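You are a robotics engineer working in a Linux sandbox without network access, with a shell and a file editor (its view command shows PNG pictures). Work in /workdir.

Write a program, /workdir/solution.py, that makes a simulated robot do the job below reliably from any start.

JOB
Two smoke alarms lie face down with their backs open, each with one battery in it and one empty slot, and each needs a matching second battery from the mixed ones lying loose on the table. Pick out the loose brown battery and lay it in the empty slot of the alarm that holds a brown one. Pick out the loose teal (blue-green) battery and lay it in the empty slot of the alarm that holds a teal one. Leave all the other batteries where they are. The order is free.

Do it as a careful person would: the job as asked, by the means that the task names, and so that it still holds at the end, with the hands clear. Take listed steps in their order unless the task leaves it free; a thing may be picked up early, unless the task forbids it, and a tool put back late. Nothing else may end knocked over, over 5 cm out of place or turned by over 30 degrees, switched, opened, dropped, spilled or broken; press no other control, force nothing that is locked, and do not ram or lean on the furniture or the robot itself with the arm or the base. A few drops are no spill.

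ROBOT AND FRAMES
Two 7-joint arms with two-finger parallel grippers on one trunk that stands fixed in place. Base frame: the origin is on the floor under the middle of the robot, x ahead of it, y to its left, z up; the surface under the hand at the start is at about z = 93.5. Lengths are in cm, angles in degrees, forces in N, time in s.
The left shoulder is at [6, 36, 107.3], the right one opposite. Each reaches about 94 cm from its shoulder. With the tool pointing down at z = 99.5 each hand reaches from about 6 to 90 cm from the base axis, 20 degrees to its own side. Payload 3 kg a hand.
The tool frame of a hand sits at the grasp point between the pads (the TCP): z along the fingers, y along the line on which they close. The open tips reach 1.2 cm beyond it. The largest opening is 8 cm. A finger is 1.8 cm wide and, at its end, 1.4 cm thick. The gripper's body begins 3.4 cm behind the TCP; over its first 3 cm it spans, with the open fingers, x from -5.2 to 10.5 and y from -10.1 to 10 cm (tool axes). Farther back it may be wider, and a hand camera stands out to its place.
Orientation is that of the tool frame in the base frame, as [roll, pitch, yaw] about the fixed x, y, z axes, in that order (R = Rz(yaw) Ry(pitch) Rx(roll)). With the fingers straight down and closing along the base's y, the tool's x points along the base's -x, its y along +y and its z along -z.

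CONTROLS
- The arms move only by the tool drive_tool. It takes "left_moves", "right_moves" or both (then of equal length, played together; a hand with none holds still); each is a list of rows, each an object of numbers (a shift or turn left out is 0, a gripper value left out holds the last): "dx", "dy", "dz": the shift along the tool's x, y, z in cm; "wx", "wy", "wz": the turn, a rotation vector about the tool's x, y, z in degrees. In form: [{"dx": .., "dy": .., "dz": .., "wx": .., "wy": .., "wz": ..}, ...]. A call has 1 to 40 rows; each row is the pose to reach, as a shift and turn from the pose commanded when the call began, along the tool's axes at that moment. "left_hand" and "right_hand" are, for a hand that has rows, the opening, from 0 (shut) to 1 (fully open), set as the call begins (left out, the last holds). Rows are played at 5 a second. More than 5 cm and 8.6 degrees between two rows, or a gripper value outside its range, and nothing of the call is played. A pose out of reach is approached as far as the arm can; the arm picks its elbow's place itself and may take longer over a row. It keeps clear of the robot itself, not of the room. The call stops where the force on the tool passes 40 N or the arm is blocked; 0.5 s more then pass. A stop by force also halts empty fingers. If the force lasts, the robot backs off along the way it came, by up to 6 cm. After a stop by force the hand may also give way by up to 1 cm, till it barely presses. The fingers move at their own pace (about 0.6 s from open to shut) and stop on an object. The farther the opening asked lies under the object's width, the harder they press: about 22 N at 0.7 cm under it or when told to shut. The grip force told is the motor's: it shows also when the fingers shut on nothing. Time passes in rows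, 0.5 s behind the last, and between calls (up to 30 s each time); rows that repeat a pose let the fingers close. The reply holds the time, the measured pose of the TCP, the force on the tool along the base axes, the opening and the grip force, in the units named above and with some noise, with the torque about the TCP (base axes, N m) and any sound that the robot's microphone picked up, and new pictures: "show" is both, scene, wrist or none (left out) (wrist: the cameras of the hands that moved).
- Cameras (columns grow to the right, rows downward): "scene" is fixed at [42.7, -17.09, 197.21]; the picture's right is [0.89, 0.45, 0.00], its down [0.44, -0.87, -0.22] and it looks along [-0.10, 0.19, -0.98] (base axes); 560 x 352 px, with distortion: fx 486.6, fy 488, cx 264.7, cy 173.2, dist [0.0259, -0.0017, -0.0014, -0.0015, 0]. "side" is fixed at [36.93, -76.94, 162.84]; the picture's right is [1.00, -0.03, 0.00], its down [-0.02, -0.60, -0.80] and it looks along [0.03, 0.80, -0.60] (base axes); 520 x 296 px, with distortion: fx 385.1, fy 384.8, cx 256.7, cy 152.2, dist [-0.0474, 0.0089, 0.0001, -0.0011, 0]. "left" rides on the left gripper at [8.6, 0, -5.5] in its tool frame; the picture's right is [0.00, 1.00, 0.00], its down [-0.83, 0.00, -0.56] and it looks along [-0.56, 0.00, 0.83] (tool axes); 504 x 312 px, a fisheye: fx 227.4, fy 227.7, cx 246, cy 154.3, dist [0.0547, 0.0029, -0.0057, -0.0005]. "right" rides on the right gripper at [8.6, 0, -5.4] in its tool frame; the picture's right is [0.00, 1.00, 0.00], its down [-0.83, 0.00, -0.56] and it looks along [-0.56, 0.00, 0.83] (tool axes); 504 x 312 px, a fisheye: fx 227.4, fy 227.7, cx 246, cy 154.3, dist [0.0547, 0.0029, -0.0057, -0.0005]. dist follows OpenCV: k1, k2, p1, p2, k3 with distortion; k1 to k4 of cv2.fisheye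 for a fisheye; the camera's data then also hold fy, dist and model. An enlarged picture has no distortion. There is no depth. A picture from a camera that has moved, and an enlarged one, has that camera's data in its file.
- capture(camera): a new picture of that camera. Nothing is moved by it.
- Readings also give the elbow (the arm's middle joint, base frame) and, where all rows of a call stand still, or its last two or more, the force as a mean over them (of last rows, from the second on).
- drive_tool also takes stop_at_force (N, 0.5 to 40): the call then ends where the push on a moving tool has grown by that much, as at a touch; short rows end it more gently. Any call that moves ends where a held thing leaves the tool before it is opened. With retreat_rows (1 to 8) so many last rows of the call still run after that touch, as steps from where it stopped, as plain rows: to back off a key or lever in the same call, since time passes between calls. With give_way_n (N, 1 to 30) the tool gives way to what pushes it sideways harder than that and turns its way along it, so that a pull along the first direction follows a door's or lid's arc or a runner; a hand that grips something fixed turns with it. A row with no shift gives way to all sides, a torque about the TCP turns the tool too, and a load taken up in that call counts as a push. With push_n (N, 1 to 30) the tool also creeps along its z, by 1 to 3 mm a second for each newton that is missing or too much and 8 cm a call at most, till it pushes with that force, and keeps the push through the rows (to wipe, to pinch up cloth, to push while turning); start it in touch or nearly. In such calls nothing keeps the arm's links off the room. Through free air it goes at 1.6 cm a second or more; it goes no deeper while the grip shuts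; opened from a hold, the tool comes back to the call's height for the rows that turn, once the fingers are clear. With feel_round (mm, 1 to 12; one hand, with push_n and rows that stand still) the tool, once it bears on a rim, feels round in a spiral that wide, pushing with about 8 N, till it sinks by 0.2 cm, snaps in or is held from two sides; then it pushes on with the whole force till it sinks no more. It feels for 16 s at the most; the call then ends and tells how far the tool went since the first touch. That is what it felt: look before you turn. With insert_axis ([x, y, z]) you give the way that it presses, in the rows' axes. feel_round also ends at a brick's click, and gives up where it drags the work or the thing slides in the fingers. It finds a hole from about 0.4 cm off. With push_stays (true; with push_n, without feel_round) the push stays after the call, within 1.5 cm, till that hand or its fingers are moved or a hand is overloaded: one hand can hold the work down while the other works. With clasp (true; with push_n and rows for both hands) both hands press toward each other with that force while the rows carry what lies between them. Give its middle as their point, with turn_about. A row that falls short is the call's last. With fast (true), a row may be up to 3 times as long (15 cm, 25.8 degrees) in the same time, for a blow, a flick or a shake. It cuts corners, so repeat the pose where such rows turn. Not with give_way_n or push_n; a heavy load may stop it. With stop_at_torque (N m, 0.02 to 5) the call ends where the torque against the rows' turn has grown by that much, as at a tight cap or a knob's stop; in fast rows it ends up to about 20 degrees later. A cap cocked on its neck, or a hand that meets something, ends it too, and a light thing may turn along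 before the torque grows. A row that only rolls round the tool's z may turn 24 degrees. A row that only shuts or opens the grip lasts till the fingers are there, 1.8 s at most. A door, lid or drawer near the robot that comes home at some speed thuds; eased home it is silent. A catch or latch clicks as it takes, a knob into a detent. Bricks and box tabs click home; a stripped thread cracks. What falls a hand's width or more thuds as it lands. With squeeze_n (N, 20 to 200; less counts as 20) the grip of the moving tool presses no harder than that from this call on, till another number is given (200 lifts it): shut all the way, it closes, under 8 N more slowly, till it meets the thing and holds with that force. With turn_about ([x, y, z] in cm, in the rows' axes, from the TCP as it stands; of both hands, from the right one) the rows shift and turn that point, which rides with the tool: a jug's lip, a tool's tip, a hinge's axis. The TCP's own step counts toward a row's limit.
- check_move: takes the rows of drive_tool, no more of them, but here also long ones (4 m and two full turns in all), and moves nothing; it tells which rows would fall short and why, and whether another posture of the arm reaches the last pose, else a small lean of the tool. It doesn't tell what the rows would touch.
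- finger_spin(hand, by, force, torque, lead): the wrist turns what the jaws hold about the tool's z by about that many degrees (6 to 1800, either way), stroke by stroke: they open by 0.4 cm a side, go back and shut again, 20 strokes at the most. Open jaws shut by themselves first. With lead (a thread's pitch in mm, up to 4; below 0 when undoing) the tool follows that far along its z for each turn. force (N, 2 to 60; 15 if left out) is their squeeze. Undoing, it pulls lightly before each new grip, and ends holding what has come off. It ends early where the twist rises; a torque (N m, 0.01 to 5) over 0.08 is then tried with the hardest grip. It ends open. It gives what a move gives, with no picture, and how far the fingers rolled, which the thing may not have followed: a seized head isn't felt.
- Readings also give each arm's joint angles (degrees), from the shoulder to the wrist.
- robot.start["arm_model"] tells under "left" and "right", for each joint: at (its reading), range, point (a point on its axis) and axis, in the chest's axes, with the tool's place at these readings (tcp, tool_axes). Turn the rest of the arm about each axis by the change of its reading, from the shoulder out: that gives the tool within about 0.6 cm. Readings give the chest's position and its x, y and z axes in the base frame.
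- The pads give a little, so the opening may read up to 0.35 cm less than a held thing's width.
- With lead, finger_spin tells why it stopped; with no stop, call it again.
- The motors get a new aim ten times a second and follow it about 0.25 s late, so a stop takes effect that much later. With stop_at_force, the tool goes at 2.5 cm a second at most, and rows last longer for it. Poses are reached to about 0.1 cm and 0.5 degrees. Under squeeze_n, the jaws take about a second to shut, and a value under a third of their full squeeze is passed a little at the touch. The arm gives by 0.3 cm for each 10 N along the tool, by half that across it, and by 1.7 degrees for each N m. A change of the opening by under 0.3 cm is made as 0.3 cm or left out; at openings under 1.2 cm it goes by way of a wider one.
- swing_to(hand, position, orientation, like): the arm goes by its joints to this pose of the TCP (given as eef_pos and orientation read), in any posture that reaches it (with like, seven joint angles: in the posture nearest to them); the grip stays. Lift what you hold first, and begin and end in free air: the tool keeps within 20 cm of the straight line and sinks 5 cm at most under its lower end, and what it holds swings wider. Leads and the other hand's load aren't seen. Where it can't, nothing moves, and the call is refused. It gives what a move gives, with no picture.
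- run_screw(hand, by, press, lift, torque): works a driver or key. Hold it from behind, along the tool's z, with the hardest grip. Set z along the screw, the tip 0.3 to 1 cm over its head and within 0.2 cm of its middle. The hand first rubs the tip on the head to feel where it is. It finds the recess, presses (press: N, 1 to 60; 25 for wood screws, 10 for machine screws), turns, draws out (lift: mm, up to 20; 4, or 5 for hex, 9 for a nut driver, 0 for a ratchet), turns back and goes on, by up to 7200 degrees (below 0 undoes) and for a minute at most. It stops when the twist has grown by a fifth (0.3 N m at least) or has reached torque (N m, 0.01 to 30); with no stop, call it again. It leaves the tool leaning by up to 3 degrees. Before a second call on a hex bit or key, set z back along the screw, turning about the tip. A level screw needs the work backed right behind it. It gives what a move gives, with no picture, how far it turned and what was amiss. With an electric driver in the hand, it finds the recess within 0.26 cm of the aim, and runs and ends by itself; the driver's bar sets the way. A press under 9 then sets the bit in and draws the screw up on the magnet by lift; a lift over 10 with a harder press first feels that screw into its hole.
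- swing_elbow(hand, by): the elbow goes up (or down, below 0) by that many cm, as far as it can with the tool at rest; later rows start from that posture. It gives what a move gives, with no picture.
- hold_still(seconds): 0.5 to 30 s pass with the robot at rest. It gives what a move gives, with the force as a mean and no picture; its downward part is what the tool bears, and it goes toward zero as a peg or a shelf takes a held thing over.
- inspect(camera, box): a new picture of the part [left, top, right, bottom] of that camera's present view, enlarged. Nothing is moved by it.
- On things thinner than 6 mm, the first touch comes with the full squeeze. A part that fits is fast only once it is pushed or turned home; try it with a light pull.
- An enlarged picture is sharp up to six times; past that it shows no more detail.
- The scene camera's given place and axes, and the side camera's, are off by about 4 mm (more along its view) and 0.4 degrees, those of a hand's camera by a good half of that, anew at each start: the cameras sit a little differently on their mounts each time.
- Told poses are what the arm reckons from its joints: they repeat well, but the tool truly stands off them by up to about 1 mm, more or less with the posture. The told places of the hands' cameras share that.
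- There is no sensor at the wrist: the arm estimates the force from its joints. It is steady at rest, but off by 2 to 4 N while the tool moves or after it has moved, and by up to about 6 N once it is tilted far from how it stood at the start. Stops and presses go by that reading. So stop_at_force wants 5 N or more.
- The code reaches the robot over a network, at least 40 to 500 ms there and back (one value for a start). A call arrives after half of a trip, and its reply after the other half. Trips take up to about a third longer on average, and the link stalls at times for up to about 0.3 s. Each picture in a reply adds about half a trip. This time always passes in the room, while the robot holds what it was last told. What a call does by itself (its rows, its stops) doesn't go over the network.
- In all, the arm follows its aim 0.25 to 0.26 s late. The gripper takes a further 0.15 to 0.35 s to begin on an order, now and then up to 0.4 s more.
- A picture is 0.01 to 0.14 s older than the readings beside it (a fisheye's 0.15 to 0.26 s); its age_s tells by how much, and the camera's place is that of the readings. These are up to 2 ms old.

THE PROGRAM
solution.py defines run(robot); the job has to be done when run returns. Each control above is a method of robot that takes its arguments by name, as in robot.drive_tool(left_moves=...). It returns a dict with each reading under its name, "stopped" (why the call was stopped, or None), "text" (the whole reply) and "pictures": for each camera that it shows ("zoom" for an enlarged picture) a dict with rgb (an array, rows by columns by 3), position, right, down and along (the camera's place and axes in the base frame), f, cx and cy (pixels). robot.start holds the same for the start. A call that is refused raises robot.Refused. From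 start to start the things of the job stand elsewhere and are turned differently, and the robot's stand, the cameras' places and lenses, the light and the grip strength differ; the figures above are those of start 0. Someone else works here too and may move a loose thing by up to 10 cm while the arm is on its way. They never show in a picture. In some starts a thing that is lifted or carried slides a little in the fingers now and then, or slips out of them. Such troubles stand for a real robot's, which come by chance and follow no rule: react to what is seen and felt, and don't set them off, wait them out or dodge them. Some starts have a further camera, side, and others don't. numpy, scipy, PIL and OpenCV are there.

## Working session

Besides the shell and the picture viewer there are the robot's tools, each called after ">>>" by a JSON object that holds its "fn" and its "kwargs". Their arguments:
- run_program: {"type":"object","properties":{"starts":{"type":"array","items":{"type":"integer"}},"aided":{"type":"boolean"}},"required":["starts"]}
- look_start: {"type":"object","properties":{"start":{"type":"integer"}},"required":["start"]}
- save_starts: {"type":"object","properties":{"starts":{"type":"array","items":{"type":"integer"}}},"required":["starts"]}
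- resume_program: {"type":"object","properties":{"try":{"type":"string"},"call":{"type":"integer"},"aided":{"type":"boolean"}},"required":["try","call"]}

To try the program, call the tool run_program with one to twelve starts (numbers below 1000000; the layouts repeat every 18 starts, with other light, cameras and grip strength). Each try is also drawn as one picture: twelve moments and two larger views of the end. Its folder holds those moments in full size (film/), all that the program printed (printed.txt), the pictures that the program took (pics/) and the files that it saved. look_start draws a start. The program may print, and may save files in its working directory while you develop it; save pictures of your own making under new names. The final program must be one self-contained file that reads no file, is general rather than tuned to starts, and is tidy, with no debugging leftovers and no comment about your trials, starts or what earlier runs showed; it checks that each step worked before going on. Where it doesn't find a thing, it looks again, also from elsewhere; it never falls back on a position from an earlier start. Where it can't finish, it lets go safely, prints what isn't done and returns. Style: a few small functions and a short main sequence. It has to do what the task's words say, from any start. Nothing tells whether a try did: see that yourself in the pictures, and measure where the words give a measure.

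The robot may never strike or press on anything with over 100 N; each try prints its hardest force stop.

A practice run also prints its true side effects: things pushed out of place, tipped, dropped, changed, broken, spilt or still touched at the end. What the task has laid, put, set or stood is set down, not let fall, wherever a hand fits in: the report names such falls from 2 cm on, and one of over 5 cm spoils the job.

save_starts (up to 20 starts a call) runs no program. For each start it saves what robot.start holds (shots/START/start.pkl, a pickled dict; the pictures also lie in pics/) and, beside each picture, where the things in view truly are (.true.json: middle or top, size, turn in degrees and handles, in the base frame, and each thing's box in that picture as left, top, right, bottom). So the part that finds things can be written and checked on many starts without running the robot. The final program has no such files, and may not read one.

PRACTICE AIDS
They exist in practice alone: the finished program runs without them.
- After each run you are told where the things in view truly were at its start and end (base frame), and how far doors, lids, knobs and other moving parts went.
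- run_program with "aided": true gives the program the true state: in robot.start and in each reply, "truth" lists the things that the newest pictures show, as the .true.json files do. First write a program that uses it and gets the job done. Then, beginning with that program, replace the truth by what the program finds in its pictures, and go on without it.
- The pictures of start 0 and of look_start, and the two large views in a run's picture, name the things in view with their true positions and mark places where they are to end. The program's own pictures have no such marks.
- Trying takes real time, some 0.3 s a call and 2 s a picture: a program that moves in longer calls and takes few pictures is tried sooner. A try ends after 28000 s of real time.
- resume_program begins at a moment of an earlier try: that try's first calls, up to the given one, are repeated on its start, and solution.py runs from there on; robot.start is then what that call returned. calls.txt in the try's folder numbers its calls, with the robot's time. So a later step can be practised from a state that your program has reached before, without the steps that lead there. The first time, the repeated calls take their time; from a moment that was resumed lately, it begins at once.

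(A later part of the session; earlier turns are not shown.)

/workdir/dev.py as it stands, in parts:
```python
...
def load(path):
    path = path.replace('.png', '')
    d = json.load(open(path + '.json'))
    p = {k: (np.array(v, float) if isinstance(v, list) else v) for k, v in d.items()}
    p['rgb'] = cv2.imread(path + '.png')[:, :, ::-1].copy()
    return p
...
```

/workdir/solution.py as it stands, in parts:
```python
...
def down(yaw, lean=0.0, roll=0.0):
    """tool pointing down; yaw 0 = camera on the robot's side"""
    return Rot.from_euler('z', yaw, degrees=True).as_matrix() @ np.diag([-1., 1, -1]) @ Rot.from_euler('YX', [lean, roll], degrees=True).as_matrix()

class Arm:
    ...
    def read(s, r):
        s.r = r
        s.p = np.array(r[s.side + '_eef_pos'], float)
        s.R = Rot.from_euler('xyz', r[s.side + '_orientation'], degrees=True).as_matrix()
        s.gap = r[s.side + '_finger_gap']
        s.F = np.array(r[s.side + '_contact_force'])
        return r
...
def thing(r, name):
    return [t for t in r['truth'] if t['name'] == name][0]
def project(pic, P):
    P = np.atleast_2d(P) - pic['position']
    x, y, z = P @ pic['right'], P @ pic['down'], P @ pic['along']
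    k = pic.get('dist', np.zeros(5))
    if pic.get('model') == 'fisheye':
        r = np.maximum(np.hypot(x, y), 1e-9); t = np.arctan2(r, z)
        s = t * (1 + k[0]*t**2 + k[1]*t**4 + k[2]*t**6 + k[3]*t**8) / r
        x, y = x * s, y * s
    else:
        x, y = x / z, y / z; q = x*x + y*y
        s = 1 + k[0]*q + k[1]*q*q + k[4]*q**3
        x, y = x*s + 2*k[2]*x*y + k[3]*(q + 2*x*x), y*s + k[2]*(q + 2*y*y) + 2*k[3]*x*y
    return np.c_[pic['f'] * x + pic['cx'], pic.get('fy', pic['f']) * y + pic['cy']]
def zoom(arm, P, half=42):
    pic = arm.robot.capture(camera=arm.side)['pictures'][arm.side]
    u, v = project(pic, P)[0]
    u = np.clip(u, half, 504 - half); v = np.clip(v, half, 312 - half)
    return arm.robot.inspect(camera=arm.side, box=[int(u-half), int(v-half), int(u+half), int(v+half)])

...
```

View /workdir/v/heldfit.png

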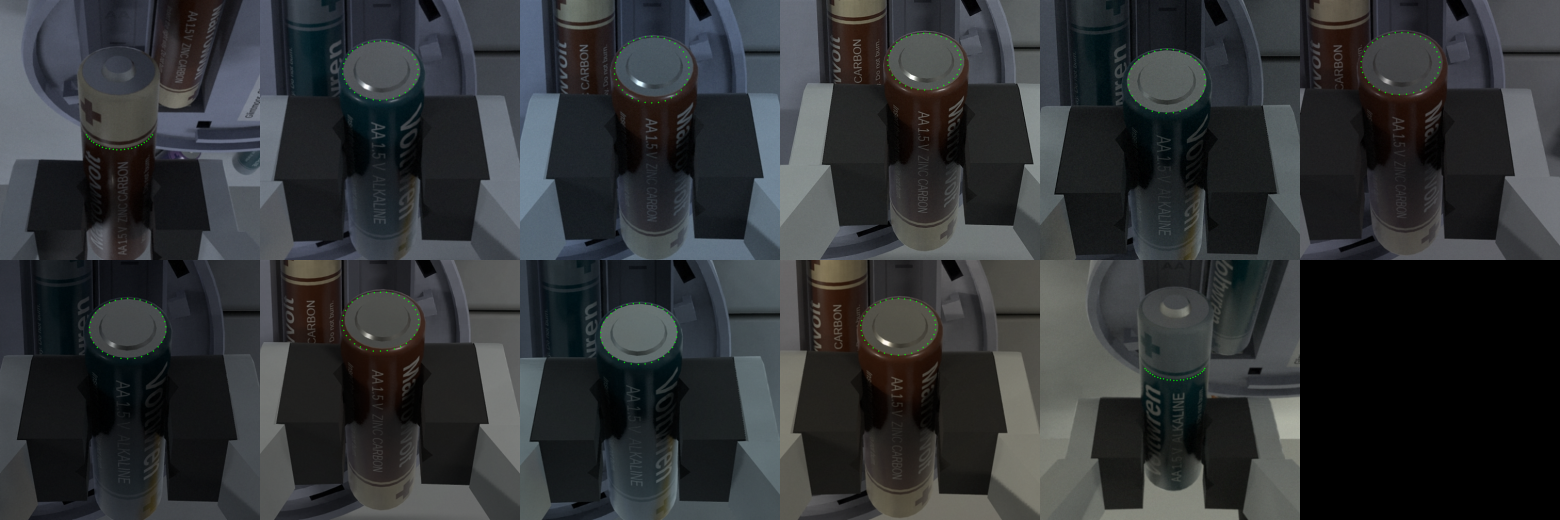

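```bash
cd /workdir && cat > main.py <<'E'
"""Lays a matching second battery into each of two smoke alarms and presses it home.

Poses are 4 x 4 matrices in the base frame (cm, degrees) with z up. A hand's x points away from
its camera and a battery's x to its plus end. An alarm's frame lies in the middle of its open back,
with x toward the plus end of the empty slot.
"""
import cv2
import numpy as np
from numpy.linalg import inv, norm
from scipy.spatial.transform import Rotation

COLOURS = ("brown", "teal")
HUES = {"brown": 24, "teal": -169, "yellow": 79}  # angles in the plane of log(R/G), log(G/B)
ATTEMPTS = 5
SURE = 0.42  # least contrast at which a thing counts as found

TABLE = 93.5
DECK = TABLE + 4.3  # the open back of an alarm
CARRY, HOVER = DECK + 2.9, DECK + 5.0  # heights of the TCP with and without a battery
SHOULDERS = {"left": np.array([6, 36]), "right": np.array([6, -36])}
NARROW, RELEASE, SPREAD = 0.3, 0.235, 0.5  # openings for picking, letting go and pressing

RADIUS, BAND = 0.71, 1.2  # a battery is coloured from its minus end up to x = BAND
SLOT = (0.1, 2.9)
# Dark or yellow rectangles on an alarm's back (x, y, length, width): well, sticker and four holes.
MARKS = [(0, 2.1, 5.4, 3.2), (2.1, -1.74, 2.0, 1.8), (-3.52, 0.39, 0.48, 0.4),
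         (3.5, 0.37, 0.39, 0.48), (-1.82, -3.44, 0.5, 0.47), (1.8, -3.45, 0.4, 0.48)]
# The outline of a black finger pad: distance from its gripping face, height above the TCP.
PAD = [(-0.15, -0.92), (0.93, -0.92), (0.93, 0.6), (0.8, 0.62), (0.42, 1.48), (-0.2, 1.48)]


class Setback(Exception):
    """A step did not work; the attempt ends and the next one starts with a new look."""


# Geometry

def at(x=0.0, y=0.0, z=0.0, roll=0.0, pitch=0.0, yaw=0.0):
    pose = np.eye(4)
    pose[:3, :3] = Rotation.from_euler("xyz", [roll, pitch, yaw], degrees=True).as_matrix()
    pose[:3, 3] = x, y, z
    return pose


def angles_of(pose):
    return Rotation.from_matrix(pose[:3, :3]).as_euler("xyz", degrees=True)


def level(pose, z):
    """The pose set upright at height z."""
    return at(*pose[:2, 3], z, yaw=angles_of(pose)[2])


def place(pose, points):
    return np.asarray(points) @ pose[:3, :3].T + pose[:3, 3]


def circle(angles):
    """Unit vectors round the x axis."""
    return np.stack([0 * angles, np.cos(angles), np.sin(angles)], -1)


def square(half, cell):
    steps = np.arange(-round(half / cell), round(half / cell) + 1) * cell
    return np.stack(np.meshgrid(steps, steps, [0.0], indexing="ij"), -1)[:, :, 0]


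TOOL = at(pitch=180)  # between a hand's frame and the robot's tool frame
AXIS = np.array([1.0, 0, 0])


# Pictures

def project(pic, points):
    x, y, z = np.moveaxis(place(inv(pic["pose"]), points), -1, 0)
    x, y = x / np.maximum(z, 1e-3), y / np.maximum(z, 1e-3)
    r2, k = x * x + y * y + 1e-12, pic.get("dist", np.zeros(5))
    if pic.get("model") == "fisheye":
        angle = np.arctan(np.sqrt(r2))
        gain = angle * np.polyval([k[3], k[2], k[1], k[0], 1], angle ** 2) / np.sqrt(r2)
    else:
        gain = np.polyval([k[4], k[1], k[0], 1], np.minimum(r2, 1))
    return np.stack([pic["f"] * gain * x + pic["cx"], pic.get("fy", pic["f"]) * gain * y + pic["cy"]], -1)


def sample(pic, image, points):
    uv = project(pic, points).astype(np.float32)
    return cv2.remap(image, uv[..., 0], uv[..., 1], cv2.INTER_LINEAR, borderMode=cv2.BORDER_REPLICATE)


def log_light(pic, blur=0.8):
    return np.log(cv2.GaussianBlur((pic["rgb"] / pic["white"]).astype(np.float32), (0, 0), blur) + 6)


def chroma(pic, colour):
    """Each pixel's colour as a complex number that is real and positive for the given hue."""
    red, green, blue = np.moveaxis(log_light(pic, 1.2), -1, 0)
    return (red - green + 1j * (green - blue)) * np.exp(-1j * np.radians(HUES[colour]))


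def tint(pic, colour):
    """How much each pixel is of this colour, from 0 to 1."""
    c = chroma(pic, colour)
    return (np.minimum(abs(c) / 0.35, 1) * np.exp(-(np.angle(c, deg=True) / 22) ** 2)).astype(np.float32)


def search(pic, parts, centre, half):
    """Scores and level poses, best first, where each part (image, rectangle) stands out from what is round it."""
    cell = 0.25 if half > 10 else 0.15
    grid, patch = square(half, cell) + centre, square(5, cell)
    uv = project(pic, grid)
    seen = ((uv > 0) & (uv < pic["rgb"].shape[1::-1])).all(-1)
    views = [sample(pic, image, grid) * seen for image, _ in parts]
    scores = []
    for yaw in range(0, 360, 10):
        local, contrasts = place(at(yaw=-yaw), patch)[..., :2], []
        for view, (_, box) in zip(views, parts):
            out = (abs(local - box[:2]) - np.divide(box[2:], 2)).max(-1)
            inside, ring = out < -0.1, (out > 0.25) & (out < 1.0)
            contrasts.append(cv2.filter2D(view, -1, inside / inside.sum() - ring / ring.sum()))
        scores.append(np.min(contrasts, 0))
    best, yaws = np.max(scores, 0), 10 * np.argmax(scores, 0)
    peaks = (best == cv2.dilate(best, np.ones((round(5 / cell),) * 2))) & (best > SURE / 2)
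    found = [(best[i, j], at(*grid[i, j], yaw=yaws[i, j])) for i, j in np.argwhere(peaks)]
    return sorted(found, key=lambda f: -f[0])


def fit(pic, image, outline, pose, spread):
    """Score and pose at which the image is highest inside the outline and lowest outside it.

    A random search that narrows down. The spread says how far each of x, y, z, roll, pitch and yaw
    may be off; outline(eye) gives points and outward normals as seen from the camera's place.
    """
    rng, eye = np.random.default_rng(0), pic["pose"][:3, 3]
    px_per_cm = pic["f"] / norm(pose[:3, 3] - eye)
    mean, cov = np.zeros(6), np.eye(6)
    for blur in np.geomspace(0.3, 0.04, 16):
        smooth = cv2.GaussianBlur(image, (0, 0), max(blur * px_per_cm / 2, 0.5))
        points, normals = outline(place(inv(pose @ at(*mean * spread)), eye))
        tries = rng.multivariate_normal(mean, cov, 500)
        shifts, turns = np.hsplit(tries * spread, 2)
        turns = Rotation.from_euler("xyz", turns, degrees=True).inv().as_matrix()
        inner, outer = (sample(pic, smooth, place(pose, (points + way * blur * normals) @ turns + shifts[:, None]))
                        for way in (-1, 1))
        scores = np.tanh(inner - outer).mean(1)
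        best = np.argsort(0.004 * (tries ** 2).sum(1) - scores)[:50]
        mean, cov = tries[best].mean(0), 2 * np.cov(tries[best].T) + 1e-5 * np.eye(6)
    return scores[best].mean(), pose @ at(*mean * spread)


# The things and their outlines

def edges(polylines, normal, spacing):
    """Points and outward normals along flat polylines that run anticlockwise round the normal."""
    points, normals = [], []
    for corners in map(np.array, polylines):
        for a, b in zip(corners, corners[1:]):
            count = max(2, round(norm(b - a) / spacing))
            points += list(np.linspace(a, b, count + 2)[1:-1])
            normals += [np.cross(b - a, normal) / norm(b - a)] * count
    return np.array(points), np.array(normals)


def alarm_outline(eye):
    corners = [(-1, -1), (1, -1), (1, 1), (-1, 1), (-1, -1)]
    return edges([[(x + i * length / 2, y + j * width / 2, 0) for i, j in corners]
                  for x, y, length, width in MARKS], [0, 0, 1], 0.3)


def pads_outline(gap):
    return edges([[(-0.9, side * (y + gap / 2), z) for y, z in PAD[::side]] for side in (1, -1)], AXIS, 0.12)


def battery_outline(eye):
    """The sides and both ends of the coloured part."""
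    facing, limb = np.arctan2(eye[2], eye[1]), np.arccos(min(RADIUS / norm(eye[1:]), 1))
    sides, arc = circle(facing + np.repeat([-limb, limb], 14)), circle(facing + np.linspace(-1, 1, 9))
    along = np.outer(np.tile(np.linspace(-2.3, BAND - 0.1, 14), 2), AXIS)
    return (np.vstack([RADIUS * sides + along, RADIUS * arc + BAND * AXIS, 0.62 * arc - 2.5 * AXIS]),
            np.vstack([sides, np.tile(AXIS, (9, 1)), np.tile(-AXIS, (9, 1))]))


def near_end_outline(eye):
    """Where the dark wrapping ends on the camera's side: at the metal disc or at the pale band."""
    if eye[0] < 0:
        ring = circle(np.radians(np.arange(0, 360, 10)))
        return 0.6 * ring - 2.5 * AXIS, -ring
    return RADIUS * circle(np.radians(np.linspace(25, 155, 24))) + BAND * AXIS, np.tile(AXIS, (24, 1))


class Alarm:
    """The alarm that holds a battery of this colour."""

    def __init__(self, colour):
        self.colour, self.name, self.pose = colour, f"alarm with a {colour} battery", None

    def candidates(self, pic, centre, half):
        parts = [(tint(pic, self.colour), (0.45, 1.3, 3.7, 1.4)), (tint(pic, "yellow"), MARKS[1])]
        return search(pic, parts, [*centre, DECK - 0.2], half)

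    def measure(self, pic, guess):
        return fit(pic, -4 * log_light(pic)[..., 2], alarm_outline, level(guess, DECK), [0.3, 0.3, 0.1, 0, 0, 5])

    def slot_state(self, pic):
        """What the slot holds: a battery that is seated, laid on the spring or perched on the edge, or none."""
        poses = {"seated": at(*SLOT, -0.8), "laid": at(*SLOT, -0.3, pitch=12), "perched": at(0.6, SLOT[1], -0.1, pitch=-18)}
        image = 3 * tint(pic, self.colour)
        scores = {state: fit(pic, image, battery_outline, self.pose @ pose, [0.04, 0.08, 0, 0, 0, 1])[0]
                  for state, pose in poses.items()}
        return max(scores, key=scores.get) if max(scores.values()) > 0.25 else "empty"


class Battery:
    """The loose battery that belongs in an alarm."""

    def __init__(self, alarm):
        self.alarm, self.colour, self.name, self.pose = alarm, alarm.colour, f"loose {alarm.colour} battery", None

    def candidates(self, pic, centre, half):
        light = log_light(pic)
        light -= np.percentile(light[..., 1], 70)
        not_table = np.clip(np.maximum(5 * np.ptp(light, axis=2), -2 * light.max(2) - 1), 0, 1).astype(np.float32)
        parts = [(image, (0, 0, 3.7, 1.4)) for image in (tint(pic, self.colour), not_table)]
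        return [(score, pose) for score, pose in search(pic, parts, [*centre, TABLE + 1], half)
                if not self.seen_in_alarm(pic["pose"][:3, 3], pose[:3, 3])]

    def seen_in_alarm(self, eye, point):
        crossing = point + (eye - point) * (DECK - point[2]) / (eye[2] - point[2])
        return norm(crossing - self.alarm.pose[:3, 3]) < 5

    def measure(self, pic, guess):
        """The plus end is the one where a paler band of the same hue goes on."""
        band = RADIUS * circle(np.radians(np.linspace(50, 130, 7)))[:, None] + np.outer(np.linspace(1.4, 2.3, 9), AXIS)
        hue = chroma(pic, self.colour).real.astype(np.float32)
        ways = [fit(pic, 3 * tint(pic, self.colour), battery_outline,
                    level(guess, TABLE + RADIUS) @ at(yaw=yaw) @ at(0.65), [0.4, 0.2, 0.05, 0, 0, 5]) for yaw in (0, 180)]
        return max(ways, key=lambda way: sample(pic, hue, place(way[1], band)).mean())


# The robot

class Camera:
    def __init__(self, robot, name):
        self.robot, self.name, self.lens = robot, name, robot.start["pictures"][name]
        self.pose, self.mount = np.eye(4), np.eye(4)
        self.mount[:3] = np.transpose([self.lens[key] for key in ("right", "down", "along", "position")])
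        rgb = self.lens["rgb"].reshape(-1, 3) + 1.0
        bright = rgb[rgb.sum(1) >= np.percentile(rgb.sum(1), 60)]
        self.white = np.median(bright / bright.mean(1, keepdims=True), 0)

    def look(self, points=None):
        """A new picture: the whole view, or the part that shows these points, enlarged."""
        pose = self.pose @ self.mount
        if points is None:
            pic = self.robot.capture(camera=self.name)["pictures"][self.name]
        else:
            uv = project(dict(self.lens, pose=pose), np.reshape(points, (-1, 3)))
            box = np.clip([uv.min(0) - 8, uv.max(0) + 8], 0, self.lens["rgb"].shape[1::-1])
            pic = self.robot.inspect(camera=self.name, box=box.astype(int).ravel().tolist())["pictures"]["zoom"]
        return dict(pic, pose=pose, white=self.white)

    def sight(self, thing, centre, half):
        """Picks the thing out round centre and measures it in an enlarged picture, which is returned."""
        for _, guess in thing.candidates(self.look(), centre, half)[:4]:
            pic = self.look(square(4.7, 4.7) + guess[:3, 3])
            for contrast, guess in thing.candidates(pic, guess[:2, 3], 6)[:1]:
                if contrast > SURE:
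                    _, thing.pose = thing.measure(pic, guess)
                    return pic
        return None


class Arm(Camera):
    """An arm with the camera that rides on its hand."""

    def __init__(self, robot, name):
        super().__init__(robot, name)
        self.side = 1 if name == "left" else -1
        self.read(robot.start)
        self.mount = inv(self.pose) @ self.mount
        self.calibration = 0
        self.picked_at = None

    def read(self, reply):
        self.pose = at(*reply[self.name + "_eef_pos"], *reply[self.name + "_orientation"]) @ TOOL
        self.gap = reply[self.name + "_finger_gap"]
        self.force = reply[self.name + "_contact_force"]

    def holds_battery(self):
        return 1.0 < self.gap < 1.6

    def wrist_turn(self, pose):
        """How far from the middle of its range the wrist has to turn for this pose."""
        x, y = pose[:2, 3] - SHOULDERS[self.name]
        return (angles_of(pose)[2] - np.degrees(np.arctan2(y, x)) + 45 * self.side + 180) % 360 - 180

    def facing(self, *poses):
        """No turn, or half a turn where the wrist needs it to face along all these poses."""
        straight, turned = (max(abs(self.wrist_turn(pose @ at(yaw=yaw))) for pose in poses) for yaw in (0, 180))
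        return at(yaw=0 if straight < max(140, turned) else 180)

    def rows(self, poses):
        steps = [TOOL @ inv(self.pose) @ pose @ TOOL for pose in poses]
        values = [[*step[:3, 3], *Rotation.from_matrix(step[:3, :3]).as_rotvec(degrees=True)] for step in steps]
        return {self.name + "_moves": [dict(zip(("dx", "dy", "dz", "wx", "wy", "wz"), map(float, v))) for v in values]}

    def reaches(self, poses):
        return "short" not in self.robot.check_move(**self.rows(poses))["text"]

    def drive(self, poses, opening=None, **options):
        if opening is not None:
            options[self.name + "_hand"] = opening
        reply = self.robot.drive_tool(**self.rows(poses), **options)
        self.read(reply)
        return not reply["stopped"]

    def move(self, goal, opening=None, step=3.0, **options):
        """Goes straight to the goal, turning the way that the wrist allows, and checks that it got there."""
        start, end = (np.r_[pose[:3, 3], angles_of(pose)] for pose in (self.pose, goal))
        end[5] += 360 * round((start[5] + self.wrist_turn(goal) - self.wrist_turn(self.pose) - end[5]) / 360)
        count = int(max(norm((end - start)[:3]) / step, norm((end - start)[3:]) / 7)) + 1
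        poses = [at(*values) for values in np.linspace(start, end, count + 1)[1:]] + [goal]
        arrived = all(self.drive(poses[i:i + 22], opening, **options) for i in range(0, len(poses), 22))
        if not arrived or norm(self.pose[:3, 3] - goal[:3, 3]) > 0.6:
            raise Setback(f"the {self.name} hand was held up on its way")

    def grip(self, opening):
        self.drive([self.pose] * 5, opening)

    def calibrate(self):
        """Corrects the camera's place on the hand by where it sees the finger pads."""
        if self.calibration < 0.85:
            pads = pads_outline(self.gap)
            pic = self.look(place(self.pose, 1.25 * pads[0]))
            score, pose = fit(pic, -4 * log_light(pic)[..., 1], lambda eye: pads, self.pose, [0.3, 0.3, 0.3, 0, 0, 0])
            if score > max(self.calibration, 0.5):
                self.calibration, self.mount = score, inv(pose) @ self.pose @ self.mount

    def put_back(self):
        """Sets a battery that is still held down where it was picked up."""
        self.move(level(self.pose, max(self.pose[2, 3], CARRY)), step=1.5)
        self.move(level(self.picked_at, CARRY), step=2)
        self.drive(np.linspace(self.pose, self.picked_at, 8), stop_at_force=8)
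        self.grip(NARROW)

    def park(self):
        if self.holds_battery():
            self.put_back()
        self.move(at(z=max(HOVER - self.pose[2, 3], 0)) @ self.pose, step=1.5)
        self.move(at(40, 50 * self.side, DECK + 24), NARROW, step=4)


# The steps

def survey(scene, arms, thing):
    """Finds a thing from above with the arms parked, or else with each hand's camera in turn."""
    if scene.sight(thing, (32, 0), 50):
        return True
    for arm in arms:
        for x in (30, 45):
            arm.move(at(x, 15 * arm.side, DECK + 18))
            if arm.sight(thing, (x + 5, 15 * arm.side), 30):
                break
        else:
            thing.pose = None
        arm.park()
        if thing.pose is not None:
            return True
    return False


def choose_arm(arms, things):
    """The arm that has these things most comfortably in reach."""
    spots = [thing.pose[:2, 3] for thing in things]
    for arm in sorted(arms, key=lambda arm: max(abs(norm(spot - SHOULDERS[arm.name]) - 50) for spot in spots)):
        if arm.reaches([at(*spot, z) for spot in spots for z in (HOVER, TABLE + 1.6, HOVER)]):
            return arm
    raise Setback("neither arm reaches both the battery and the alarm")


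def approach(arm, thing, view, opening=None):
    """Goes to the pose view() and measures the thing; follows it if it isn't where it was last seen."""
    for back in (0, 0, 0, 10, 0):
        arm.move(view() @ at(-back), opening, step=2 if arm.holds_battery() else 3)
        if opening == NARROW:
            arm.calibrate()
        pic = arm.sight(thing, thing.pose[:2, 3], 15)
        off = inv(arm.pose) @ view()
        if pic and norm(off[:2, 3]) < 2 and abs(angles_of(off)[2]) < 15:
            return pic
    raise Setback(f"lost sight of the {thing.name}")


def examine(arm, alarm):
    def view():
        return level(alarm.pose @ at(0, 1.5) @ arm.facing(alarm.pose) @ at(4), HOVER - 0.7)
    return alarm.slot_state(approach(arm, alarm, view, NARROW))


def pick(arm, battery):
    """Takes the battery near its minus end and returns its pose in the hand."""
    def facing():
        return arm.facing(battery.pose, battery.alarm.pose)

    def grasp(z):
        return level(battery.pose @ at(-0.9) @ facing(), z)

    approach(arm, battery, lambda: level(battery.pose @ facing() @ at(3), HOVER), NARROW)
    arm.move(grasp(HOVER))
    arm.move(grasp(TABLE + 3.8), stop_at_force=10)
    arm.move(grasp(TABLE + 1.6), stop_at_force=10)
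    arm.picked_at = arm.pose
    in_hand = inv(arm.pose) @ battery.pose
    arm.grip(0)
    if not arm.holds_battery():
        arm.grip(NARROW)
        raise Setback(f"the fingers missed the {battery.name}")
    return at(in_hand[0, 3], 0, in_hand[2, 3]) @ facing()


def see_in_hand(arm, in_hand):
    """The battery's pose in the hand as the camera sees it now."""
    if not arm.holds_battery():
        raise Setback("the battery slipped out of the fingers")
    pose = arm.pose @ in_hand
    pic = arm.look(place(pose, [(x, y, z) for x in (-3.3, 3.3) for y in (-1, 1) for z in (-0.8, 0.8)]))
    score, pose = fit(pic, -2.5 * log_light(pic).min(2), near_end_outline, pose, [0.4, 0.05, 0, 0, 0, 0])
    return score, inv(arm.pose) @ pose


def lay(arm, alarm, in_hand):
    """Carries the battery over and lets it go just above the slot, plus end first."""
    facing = at(yaw=angles_of(in_hand)[2])
    see_in_hand(arm, in_hand)
    arm.move(level(arm.pose, CARRY), step=1.5)
    approach(arm, alarm, lambda: level(alarm.pose @ at(0, 1.5) @ facing @ at(4), CARRY + 0.4))
    see_in_hand(arm, in_hand)
    goal = alarm.pose @ at(*SLOT, pitch=20) @ inv(in_hand)
    goal[2, 3] = DECK + 1.96
    arm.move(at(z=1.5) @ goal, step=2)
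    see_in_hand(arm, in_hand)
    arm.move(goal)
    arm.grip(RELEASE)
    arm.move(at(z=2) @ goal)


def press(arm, alarm):
    """Rolls one finger onto the battery's raised end while the other keeps the alarm from tipping."""
    def pose(roll, sink):
        return level(alarm.pose, DECK) @ at(-1, -2.5, -sink, roll) @ at(0, 2.7, 1.2) @ arm.facing(alarm.pose)

    arm.move(pose(16, -1.5), SPREAD)
    arm.move(pose(16, -0.1))
    rolling = [pose(16 - k, 0.02 * k) for k in range(1, 19)]
    arm.drive(rolling + [pose(-2, 0.36 + 0.07 * min(k, 5)) for k in range(1, 8)], stop_at_force=30)
    home = arm.pose[2, 3] < DECK + 1.36
    arm.move(at(z=3) @ arm.pose, step=1)
    return home


def fill(scene, arms, colour):
    """One attempt at one alarm, from whatever state it is in."""
    alarm = Alarm(colour)
    battery = Battery(alarm)
    if not survey(scene, arms, alarm):
        raise Setback(f"no {alarm.name} in sight")
    loose = survey(scene, arms, battery)
    arm = choose_arm(arms, [alarm, battery] if loose else [alarm])
    state = examine(arm, alarm)
    if state == "empty" and loose:
        lay(arm, alarm, pick(arm, battery))
        state = examine(arm, alarm)
    if state not in ("laid", "seated"):
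        raise Setback(f"the slot shows as {state}")
    if not press(arm, alarm) or examine(arm, alarm) != "seated":
        raise Setback("the battery did not go home")


def run(robot):
    scene, arms = Camera(robot, "scene"), [Arm(robot, "left"), Arm(robot, "right")]
    for arm in arms:
        arm.park()
    for colour in COLOURS:
        for _ in range(ATTEMPTS):
            try:
                fill(scene, arms, colour)
                print(f"The {colour} battery is in its slot.")
                break
            except (Setback, robot.Refused) as setback:
                print(f"{colour}: {setback}")
            finally:
                for arm in arms:
                    arm.park()
        else:
            print(f"Not done: the {colour} battery is not seated in its slot.")
E
cat > dbg.py <<'E'

# ---- practice log
import pickle, time
np.set_printoptions(suppress=True, linewidth=200, precision=2, floatmode='fixed')
LOG, CALLS, TRUTH, STACK = [], [], {}, []
class Rec:
    def __init__(s, robot): s.r = robot; s.start = robot.start; s.Refused = robot.Refused; s.t = 0
    def __getattr__(s, name):
        def call(**kw):
            r = getattr(s.r, name)(**kw)
            s.t = r.get('time_s', s.t)
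            for t in r.get('truth', []):
                if 'centre' in t and ('outer battery' in t['name'] or 'smoke alarm' in t['name']) and name in ('capture', 'inspect'): TRUTH[t['name']] = t
            extra = [l for l in r['text'].split('\n') if 'sound' in l or 'stop' in l]
            if r['stopped'] or extra: print('   !', len(CALLS), STACK, r['stopped'], extra)
            CALLS.append((name, list(STACK), {k: v for k, v in r.items() if k != 'pictures'}))
            return r
        return call
NUM = {'brown': 'four', 'teal': 'six'}
def true_pose(kind, colour):
    t = TRUTH.get(f'number {NUM[colour]} smoke alarm' if kind == 'Alarm' else f'alarm {NUM[colour]} outer battery')
    if t is None: return None
    return at(*t['centre'][:2], DECK, yaw=t['yaw'] + 90) if kind == 'Alarm' else at(*t['centre'], yaw=t['yaw'])
def err(true, pose):
    if true is None or pose is None: return ''
    d = inv(true) @ pose
    return '%s %.1f' % (d[:3, 3], angles_of(d)[2])
def wrap(owner, name, after=None):
    f = getattr(owner, name) if owner else globals()[name]
    def g(*a, **k):
        STACK.append(name)
        try: out = f(*a, **k)
        finally: STACK.pop()
        if after: after(out, *a)
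        return out
    setattr(owner, name, g) if owner else globals().__setitem__(name, g)
CUR = ['brown']; FITS = []
def log_look(pic, cam, *a):
    LOG.append(dict(pic={k: v for k, v in pic.items()}, cam=cam.name, stack=list(STACK), hand=cam.pose, gap=getattr(cam, 'gap', None), truth=dict(TRUTH), colour=CUR[0], call=len(CALLS)))
def log_sight(pic, cam, thing, *a):
    CUR[0] = thing.colour
    print(len(CALLS), 't%.0f' % R[0].t, cam.name, thing.name, 'NOT FOUND' if pic is None else '%s yaw %.0f fit %.2f err %s' % (thing.pose[:3, 3], angles_of(thing.pose)[2], FITS[-1][0], err(true_pose(type(thing).__name__, thing.colour), thing.pose)))
def log_state(s, alarm, pic):
    t = TRUTH.get(f'alarm {NUM[alarm.colour]} outer battery')
    LOG[-1].update(alarm=alarm.pose, state=s)
    print('   state', s, np.array([f[0] for f in FITS[-3:]]), (t['centre'], t['tilt']) if t else '')
def log_hand(out, arm, in_hand, *a):
    tp = true_pose('Battery', CUR[0]); LOG[-1].update(in_hand=in_hand)
    print('   in hand gap', arm.gap, in_hand[:3, 3], 'seen %.2f' % FITS[-1][0], (inv(arm.pose) @ FITS[-1][1])[:3, 3], 'true', '' if tp is None else ((inv(arm.pose) @ tp)[:3, 3], TRUTH[f'alarm {NUM[CUR[0]]} outer battery']['tilt']))
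def log_drive(out, arm, poses, *a):
    if STACK and STACK[-1] == 'press': print('   pressed z %.2f' % arm.pose[2, 3], arm.force)
wrap(None, 'fit', lambda out, *a: FITS.append(out))
wrap(Camera, 'look', log_look); wrap(Camera, 'sight', log_sight); wrap(Alarm, 'slot_state', log_state); wrap(None, 'see_in_hand', log_hand)
wrap(Arm, 'drive', log_drive)
wrap(Arm, 'calibrate', lambda o, arm: LOG[-1]['stack'][-1:] == ['calibrate'] and LOG[-1]['call'] == len(CALLS) and print('   cal %.2f' % FITS[-1][0], arm.mount[:3, 3]))
for n in ('press', 'lay', 'pick', 'examine', 'survey'): wrap(None, n)
real_run, R = run, []
def run(robot):
    R.append(Rec(robot))
    try: real_run(R[0])
    finally: pickle.dump((LOG, CALLS), open('log.pkl', 'wb'))
E
cat main.py dbg.py > solution.py; python -c "import solution"
```

```text
(no output)
```

>>> {"fn": "run_program", "kwargs": {"starts": [18,26], "aided": true}}

```text
start 18: the program ran to its end; ended at 549 s after 318 calls; force stops 1, the hardest at 40 N; side effects: none; picture: runs/010_start18/film.png
truly, at the start (base frame, cm): alarm four outer battery middle [27.7, -3.9, 94.2], turned -51.0 degrees; alarm four outer battery slot top [50.1, -12.1, 96.3], turned -90.0 degrees; alarm six outer battery middle [34.6, -4.4, 94.2], turned -83.0 degrees; alarm six outer battery slot top [50.1, 12.9, 96.3], turned -90.0 degrees; load button middle [62.4, 20.4, 95.8], slid to -0.0 (shut 0.0, open 0.2); battery tester middle [65.0, 22.0, 95.4], turned -86.0 degrees; alarm back plate middle [60.0, -33.0, 93.8], turned -90.0 degrees; number five smoke alarm middle [77.0, -36.5, 96.0], turned -78.0 degrees; alarm six inner battery middle [49.9, 11.3, 97.0], turned -180.0 degrees; paint brush middle [76.0, 38.0, 94.3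], turned -28.0 degrees; alarm six outer battery slot spring middle [47.5, 12.9, 96.9], slid to -0.0 (shut 0.0, open 0.4); number four smoke alarm middle [50.0, -15.0, 95.8], turned -90.0 degrees; number six smoke alarm middle [50.0, 10.0, 95.8], turned -90.0 degrees; alarm four inner battery middle [49.9, -13.7, 97.0], turned -180.0 degrees; aerosol cap middle [95.0, 35.0, 108.6], turned -75.0 degrees; alarm four outer battery slot spring middle [47.5, -12.1, 96.9], slid to -0.0 (shut 0.0, open 0.4)
truly, at the end (base frame, cm): alarm four outer battery middle [50.9, -12.6, 97.0], turned -1.0 degrees; alarm four outer battery slot top [50.9, -12.6, 96.3], turned -91.0 degrees; alarm six outer battery middle [50.6, 12.6, 97.0], turned 1.0 degrees; alarm six outer battery slot top [50.5, 12.7, 96.3], turned -89.0 degrees; pen middle [58.0, 47.0, 94.0], turned -78.0 degrees; test record pad middle [59.0, 65.0, 93.8], turned -87.0 degrees; empty battery carton middle [65.5, 53.5, 95.0], turned -76.0 degrees; alarm back plate middle [60.0, -33.0, 93.8], turned -90.0 degrees; new battery box lid middle [73.7, -60.7, 98.7], turned -87.0 degrees; new battery middle [72.1, -56.4, 94.5], turned 3.0 degrees; new battery middle [72.5, -54.9, 94.5], turned 3.0 degrees; rechargeable battery middle [74.0, 51.0, 94.2], turned -11.0 degrees; number four smoke alarm middle [50.8, -15.5, 95.8], turned -91.0 degrees; new battery box middle [73.7, -60.7, 96.1], turned -87.0 degrees; rubber stamp middle [70.0, 70.5, 97.4], turned -98.0 degrees; alarm four inner battery middle [50.6, -14.2, 97.0], turned 179.0 degrees
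truly, parts that move: load button slides from 0 (shut) to 2 (open) mm: -0 at the start, -0 to -0 on the way, -0 at the end; alarm six outer battery slot spring slides from 0 (shut) to 4 (open) mm: -0 at the start, -0 to 2.2 on the way, 2.1 at the end; alarm four outer battery slot spring slides from 0 (shut) to 4 (open) mm: -0 at the start, -0 to 2.2 on the way, 2.2 at the end; new battery box front clip turns from 0 (shut) to 95 (open) degrees: -0 at the start, -0 to -0 on the way, -0 at the end; alarm four inner battery slot spring slides from 0 (shut) to 4 (open) mm: 2 at the start, 2 to 2.2 on the way, 2 at the end; new battery box left clip turns from 0 (shut) to 95 (open) degrees: -0 at the start, -0 to -0 on the way, -0 at the end; tester needle turns from 0 (shut) to 92 (open) degrees: 0 at the start, 0 to 0 on the way, 0 at the end; tester cradle spring slides from 0 (shut) to 4 (open) mm: -0 at the start, -0 to -0 on the way, -0 at the end
.9, 97.0], 0)
   pressed z 101.22 [1.8, 0.6, 2.2]
   pressed z 99.78 [0.4, 0.4, 2.9]
   pressed z 99.27 [-4.4, 4.2, 26.9]
   pressed z 101.17 [0.4, -0.7, 0.7]
teal: the left hand was held up on its way
263 t440 scene alarm with a teal battery [50.17  9.42 97.83] yaw 1 fit 0.95 err [ 0.17 -0.68  0.03] 0.8
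264 t440 scene loose teal battery NOT FOUND
266 t447 left loose teal battery NOT FOUND
268 t450 left loose teal battery NOT FOUND
272 t459 right loose teal battery NOT FOUND
274 t462 right loose teal battery NOT FOUND
280 t472 left alarm with a teal battery [50.30  9.85 97.81] yaw -0 fit 0.88 err [0.00 0.05 0.01] -0.3
   state seated [0.60 0.39 0.31] ([50.5, 12.7, 97.0], 0)
   pressed z 101.23 [0.6, -0.4, 0.3]
   pressed z 99.82 [1.1, -0.2, 6.6]
   pressed z 98.95 [0.0, 3.9, 24.4]
   pressed z 101.09 [0.9, -0.2, 1.0]
teal: the left hand was held up on its way
290 t493 scene alarm with a teal battery [50.19  9.43 97.81] yaw 1 fit 0.93 err [-0.11 -0.37  0.01] 1.2
291 t493 scene loose teal battery NOT FOUND
293 t500 left loose teal battery NOT FOUND
295 t503 left loose teal battery NOT FOUND
299 t512 right loose teal battery NOT FOUND
301 t516 right loose teal battery NOT FOUND
307 t526 left alarm with a teal battery [50.35  9.86 97.79] yaw 1 fit 0.85 err [-0.05  0.06 -0.01] -0.2
   state seated [0.63 0.34 0.35] ([50.4, 12.6, 97.0], 1)
   pressed z 101.26 [2.2, -1.1, 1.7]
   pressed z 99.86 [1.5, -2.7, 3.8]
   ! 309 ['press', 'drive'] stopped in row 20 (left hand): the force on the tool passed its limit at 40 N (the readings are from after the stop); the commanded pose is now the measured one ['stops so far: 1, the hardest at 40 N', 'stopped in row 20 (left hand): the force on the tool passed its limit at 40 N (the readings are from after the stop); the commanded pose is now the measured one']
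   pressed z 98.97 [-0.5, -1.4, 1.5]
   ! 310 ['press', 'drive'] None ['stops so far: 1, the hardest at 40 N']
   pressed z 101.90 [1.7, -1.1, -0.8]
   ! 311 ['examine', 'drive'] None ['stops so far: 1, the hardest at 40 N']
314 t539 left alarm with a teal battery [50.48  9.88 97.81] yaw 1 fit 0.81 err [-0.02  0.08  0.01] 0.0
   state seated [0.68 0.39 0.33] ([50.6, 12.6, 97.0], 0)
The teal battery is in its slot.
   ! 314 ['drive'] None ['stops so far: 1, the hardest at 40 N']
   ! 315 ['drive'] None ['stops so far: 1, the hardest at 40 N']
   ! 316 ['drive'] None ['stops so far: 1, the hardest at 40 N']
   ! 317 ['drive'] None ['stops so far: 1, the hardest at 40 N']

start 26: the program ran to its end; ended at 331 s after 245 calls; force stops 0; side effects: none; picture: runs/010_start26/film.png
truly, at the start (base frame, cm): alarm four outer battery middle [45.4, -25.5, 94.2], turned 149.0 degrees; alarm four outer battery slot top [45.1, -12.1, 96.3], turned -90.0 degrees; alarm six outer battery middle [26.9, 25.4, 94.2], turned 9.0 degrees; alarm six outer battery slot top [45.1, 12.9, 96.3], turned -90.0 degrees; load button middle [57.4, 20.4, 95.8], slid to -0.0 (shut 0.0, open 0.2); alarm six outer battery slot spring middle [42.5, 12.9, 96.9], slid to -0.0 (shut 0.0, open 0.4); alarm six inner battery middle [44.9, 11.3, 97.0], turned -180.0 degrees; alarm four inner battery middle [44.9, -13.7, 97.0], turned -180.0 degrees; number four smoke alarm middle [45.0, -15.0, 95.8], turned -90.0 degrees; alarm four outer battery slot spring middle [42.5, -12.1, 96.9], slid to -0.0 (shut 0.0, open 0.4); battery tester middle [60.0, 22.0, 95.4], turned -86.0 degrees; number six smoke alarm middle [45.0, 10.0, 95.8], turned -90.0 degrees; alarm back plate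 middle [55.0, -33.0, 93.8], turned -90.0 degrees; spent battery middle [40.0, -2.5, 94.2], turned -50.0 degrees; pen middle [53.0, 47.0, 94.0], turned -78.0 degrees; rechargeable battery middle [28.0, 10.0, 94.2], turned 30.0 degrees
truly, at the end (base frame, cm): alarm four outer battery middle [45.4, -12.1, 97.0], turned -1.0 degrees; alarm four outer battery slot top [45.4, -12.1, 96.3], turned -91.0 degrees; alarm six outer battery middle [26.9, 25.4, 94.2], turned 9.0 degrees; alarm six outer battery slot top [45.1, 12.9, 96.3], turned -90.0 degrees; pen middle [53.0, 47.0, 94.0], turned -78.0 degrees; empty battery carton middle [60.5, 53.5, 95.0], turned -76.0 degrees; test record pad middle [54.0, 65.0, 93.8], turned -87.0 degrees; new battery box front clip middle [63.1, -61.0, 97.9], turned to -0.0 degrees (shut 0.0, open 95.0); alarm back plate middle [55.0, -33.0, 93.8], turned -90.0 degrees; new battery box left clip middle [68.3, -52.1, 97.9], turned to -0.0 degrees (shut 0.0, open 95.0); new battery box lid middle [68.7, -60.8, 98.7], turned -87.0 degrees; new battery middle [67.1, -56.4, 94.5], turned 3.0 degrees; new battery middle [67.5, -54.9, 94.5], turned 3.0 degrees; new battery middle [67.1, -57.9, 94.5], turned -177.0 degrees; new battery middle [67.2, -59.4, 94.5], turned 3.0 degrees; rechargeable battery middle [69.0, 51.0, 94.2], turned -11.0 degrees
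truly, parts that move: load button slides from 0 (shut) to 2 (open) mm: -0 at the start, -0 to -0 on the way, -0 at the end; alarm six outer battery slot spring slides from 0 (shut) to 4 (open) mm: -0 at the start, -0 to -0 on the way, -0 at the end; alarm four outer battery slot spring slides from 0 (shut) to 4 (open) mm: -0 at the start, -0 to 2.2 on the way, 2.2 at the end; new battery box front clip turns from 0 (shut) to 95 (open) degrees: -0 at the start, -0 to -0 on the way, -0 at the end; new battery box left clip turns from 0 (shut) to 95 (open) degrees: -0 at the start, -0 to -0 on the way, -0 at the end; alarm four inner battery slot spring slides from 0 (shut) to 4 (open) mm: 2 at the start, 2 to 2.2 on the way, 2 at the end; tester needle turns from 0 (shut) to 92 (open) degrees: 0 at the start, 0 to 0 on the way, 0 at the end
UND
143 t206 right loose brown battery NOT FOUND
149 t215 right alarm with a brown battery [ 45.14 -14.77  97.81] yaw -1 fit 0.90 err [-0.06  0.03  0.01] -0.5
   state seated [0.63 0.38 0.26] ([45.4, -11.9, 97.0], 0)
   pressed z 101.21 [-4.0, 0.2, 2.2]
   pressed z 99.84 [-1.9, -0.6, 4.8]
   pressed z 99.29 [-4.4, 2.3, 27.1]
   pressed z 101.18 [-2.2, -0.6, -0.6]
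brown: the right hand was held up on its way
159 t234 scene alarm with a brown battery [ 45.28 -14.80  97.81] yaw -1 fit 0.97 err [ 0.08 -0.00  0.01] 0.3
164 t234 scene loose brown battery NOT FOUND
168 t242 left loose brown battery NOT FOUND
173 t246 left loose brown battery NOT FOUND
179 t257 right loose brown battery NOT FOUND
181 t261 right loose brown battery NOT FOUND
187 t270 right alarm with a brown battery [ 45.16 -15.06  97.78] yaw -2 fit 0.92 err [-0.04  0.03 -0.02] -0.5
   state seated [0.60 0.39 0.25] ([45.4, -12.2, 97.0], 0)
   pressed z 101.25 [-3.9, -0.2, 1.1]
   pressed z 99.85 [-3.9, -2.6, 5.4]
   pressed z 98.98 [-4.9, -2.8, 24.5]
   pressed z 101.11 [-1.7, -1.8, 0.2]
brown: the right hand was held up on its way
Not done: the brown battery is not seated in its slot.
197 t289 scene alarm with a teal battery [45.03 10.34 97.81] yaw 0 fit 0.92 err [0.03 0.34 0.01] 0.1
199 t289 scene loose teal battery [26.93 25.70 94.18] yaw 9 fit 0.49 err [ 0.07  0.29 -0.02] 0.1
teal: neither arm reaches both the battery and the alarm
207 t297 scene alarm with a teal battery [45.04 10.32 97.80] yaw 1 fit 0.90 err [ 0.04  0.32 -0.00] 0.5
209 t297 scene loose teal battery [26.91 25.70 94.21] yaw 9 fit 0.53 err [0.06 0.30 0.01] 0.2
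teal: neither arm reaches both the battery and the alarm
217 t306 scene alarm with a teal battery [45.04 10.32 97.80] yaw 0 fit 0.91 err [0.04 0.32 0.00] 0.4
219 t306 scene loose teal battery [26.94 25.71 94.18] yaw 9 fit 0.51 err [ 0.09  0.30 -0.02] -0.3
teal: neither arm reaches both the battery and the alarm
227 t314 scene alarm with a teal battery [45.05 10.33 97.79] yaw 0 fit 0.91 err [ 0.05  0.33 -0.01] 0.4
229 t314 scene loose teal battery [26.93 25.72 94.16] yaw 10 fit 0.51 err [ 0.08  0.31 -0.04] 0.8
teal: neither arm reaches both the battery and the alarm
237 t322 scene alarm with a teal battery [45.05 10.32 97.79] yaw 1 fit 0.90 err [ 0.05  0.32 -0.01] 0.5
239 t322 scene loose teal battery [26.92 25.71 94.19] yaw 9 fit 0.49 err [ 0.07  0.31 -0.01] 0.0
teal: neither arm reaches both the battery and the alarm
Not done: the teal battery is not seated in its slot.
```

```bash
cd /workdir && grep -v '^   !' runs/010_start18/printed.txt | head -64 | cut -c1-170; python - <<'E'
import pickle
L,C=pickle.load(open('runs/010_start26/log.pkl','rb'))
for n,s,r in C:
    if n=='check_move' and 'short' in r['text']: print(r['text'])
E
```

```text
6 t8 scene alarm with a brown battery [ 49.96 -15.25  97.82] yaw -0 fit 0.87 err 
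8 t8 scene loose brown battery [27.71 -4.41 94.21] yaw -51 fit 0.71 err [ 0.41 -0.31  0.01] 0.4
   cal 0.99 [-8.69  0.14  5.58]
13 t17 right alarm with a brown battery [ 50.03 -14.93  97.74] yaw -0 fit 0.83 err [ 0.03  0.07 -0.06] -0.1
   state empty [0.00 0.00 0.00] ([27.7, -3.9, 94.2], 0)
16 t24 right loose brown battery [27.66 -3.87 94.21] yaw -50 fit 0.64 err [-0.05 -0.01  0.01] 0.9
   in hand gap 1.29 [-0.89  0.00 -0.88] seen 0.76 [-0.91  0.01 -0.88] true (array([-1.02, -0.02, -0.89]), 2)
25 t41 right alarm with a brown battery [ 49.97 -15.01  97.71] yaw -0 fit 0.81 err [-0.03 -0.01 -0.09] -0.4
   in hand gap 1.29 [-0.89  0.00 -0.88] seen 0.72 [-0.91 -0.01 -0.88] true (array([-0.95, -0.02, -0.77]), 2)
   in hand gap 1.29 [-0.89  0.00 -0.88] seen 0.59 [-0.90  0.02 -0.88] true (array([-0.98,  0.03, -0.85]), 19)
35 t58 right alarm with a brown battery [ 50.02 -14.93  97.76] yaw -0 fit 0.80 err [ 0.02  0.07 -0.04] -0.5
   state laid [0.41 0.66 0.39] ([50.1, -12.1, 97.5], 12)
   pressed z 101.27 [-0.2, 1.7, 0.7]
   pressed z 99.82 [-1.2, 1.3, 2.4]
   pressed z 98.94 [-2.0, -0.9, 16.7]
   pressed z 101.13 [-1.7, 0.7, -0.5]
brown: the right hand was held up on its way
45 t78 scene alarm with a brown battery [ 50.11 -15.12  97.77] yaw -1 fit 0.91 err [ 0.11 -0.12 -0.03] -1.0
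50 t78 scene loose brown battery NOT FOUND
52 t88 left loose brown battery NOT FOUND
58 t91 left loose brown battery NOT FOUND
65 t103 right loose brown battery NOT FOUND
68 t109 right loose brown battery NOT FOUND
74 t119 right alarm with a brown battery [ 50.17 -14.83  97.74] yaw -1 fit 0.85 err [ 0.07  0.07 -0.06] -0.3
   state seated [0.60 0.34 0.23] ([50.3, -12.0, 97.0], 0)
   pressed z 101.22 [-1.2, 0.7, -0.9]
   pressed z 99.81 [-0.4, 1.5, 0.1]
   pressed z 99.27 [-6.3, 3.4, 23.0]
   pressed z 101.19 [-0.5, 0.9, -0.7]
brown: the right hand was held up on its way
84 t140 scene alarm with a brown battery [ 50.36 -15.43  97.79] yaw -1 fit 0.90 err [ 0.27 -0.53 -0.01] 0.3
88 t140 scene loose brown battery NOT FOUND
90 t149 left loose brown battery NOT FOUND
95 t152 left loose brown battery NOT FOUND
102 t164 right loose brown battery NOT FOUND
105 t169 right loose brown battery NOT FOUND
111 t180 right alarm with a brown battery [ 50.44 -15.12  97.72] yaw -1 fit 0.86 err [ 0.04  0.08 -0.08] 0.1
   state seated [0.61 0.45 0.26] ([50.6, -12.3, 97.0], 0)
   pressed z 101.31 [-1.9, 0.5, 0.1]
   pressed z 99.81 [-1.5, 1.9, 1.5]
   pressed z 98.95 [-3.5, -0.2, 16.5]
   pressed z 101.16 [-1.4, -0.4, -1.0]
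brown: the right hand was held up on its way
121 t200 scene alarm with a brown battery [ 50.46 -15.39  97.79] yaw -1 fit 0.91 err [ 0.07 -0.19 -0.01] -0.1
126 t200 scene loose brown battery NOT FOUND
128 t210 left loose brown battery NOT FOUND
133 t214 left loose brown battery NOT FOUND
141 t225 right loose brown battery NOT FOUND
144 t231 right loose brown battery NOT FOUND
150 t242 right alarm with a brown battery [ 50.54 -15.07  97.71] yaw -1 fit 0.90 err [ 0.04  0.13 -0.09] -0.4
   state seated [0.62 0.37 0.23] ([50.7, -12.3, 97.0], 0)
   pressed z 101.29 [-2.2, 1.1, -0.5]
   pressed z 99.83 [-1.6, 1.6, 1.5]
   pressed z 99.25 [-4.5, 1.5, 23.2]
   pressed z 101.15 [-0.5, 0.2, -1.8]
brown: the right hand was held up on its way
160 t262 scene alarm with a brown battery [ 50.68 -15.80  97.78] yaw -1 fit 0.87 err [ 0.19 -0.60 -0.02] 0.1
165 t262 scene loose brown battery NOT FOUND
167 t272 left loose brown battery NOT FOUND
173 t275 left loose brown battery NOT FOUND
179 t288 right loose brown battery NOT FOUND
182 t292 right loose brown battery NOT FOUND
188 t303 right alarm with a brown battery [ 50.75 -15.51  97.73] yaw -1 fit 0.86 err [ 0.05  0.09 -0.07] -0.0
   state seated [0.60 0.41 0.28] ([50.9, -12.7, 97.0], 0)
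right hand would fall short: row 4, 5, 6 (row 4: the arm would meet the other arm; short by 0.7 cm and 0.0 degrees; no clear posture reaches the last pose from here; it does with the tool turned by [-11.0, 11.0, 0.0] degrees about the base axes)
left hand would fall short: row 5 (row 5: joint 2, 4 at its end (1 is at the shoulder); short by 1.0 cm and 0.0 degrees; another posture of the arm reaches the last pose)
right hand would fall short: row 4, 5, 6 (row 4: the arm would meet the other arm; short by 0.9 cm and 0.0 degrees; no clear posture reaches the last pose from here; it does with the tool turned by [-11.0, 11.0, 0.0] degrees about the base axes)
left hand would fall short: row 5 (row 5: joint 2, 4 at its end (1 is at the shoulder); short by 0.8 cm and 0.0 degrees; another posture of the arm reaches the last pose)
right hand would fall short: row 4, 5, 6 (row 4: the arm would meet the other arm; short by 1.0 cm and 0.0 degrees; no clear posture reaches the last pose from here; it does with the tool turned by [-11.0, 11.0, 0.0] degrees about the base axes)
left hand would fall short: row 5 (row 5: joint 2, 4 at its end (1 is at the shoulder); short by 1.0 cm and 0.0 degrees; another posture of the arm reaches the last pose)
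right hand would fall short: row 4, 5, 6 (row 4: the arm would meet the other arm; short by 0.6 cm and 0.0 degrees; no clear posture reaches the last pose from here; it does with the tool turned by [-11.0, 11.0, 0.0] degrees about the base axes)
left hand would fall short: row 5 (row 5: joint 2, 4 at its end (1 is at the shoulder); short by 1.0 cm and 0.0 degrees; another posture of the arm reaches the last pose)
right hand would fall short: row 4, 5, 6 (row 4: the arm would meet the other arm; short by 0.7 cm and 0.0 degrees; no clear posture reaches the last pose from here; it does with the tool turned by [-11.0, 11.0, 0.0] degrees about the base axes)
left hand would fall short: row 5 (row 5: joint 2, 4 at its end (1 is at the shoulder); short by 1.1 cm and 0.0 degrees; another posture of the arm reaches the last pose)
```

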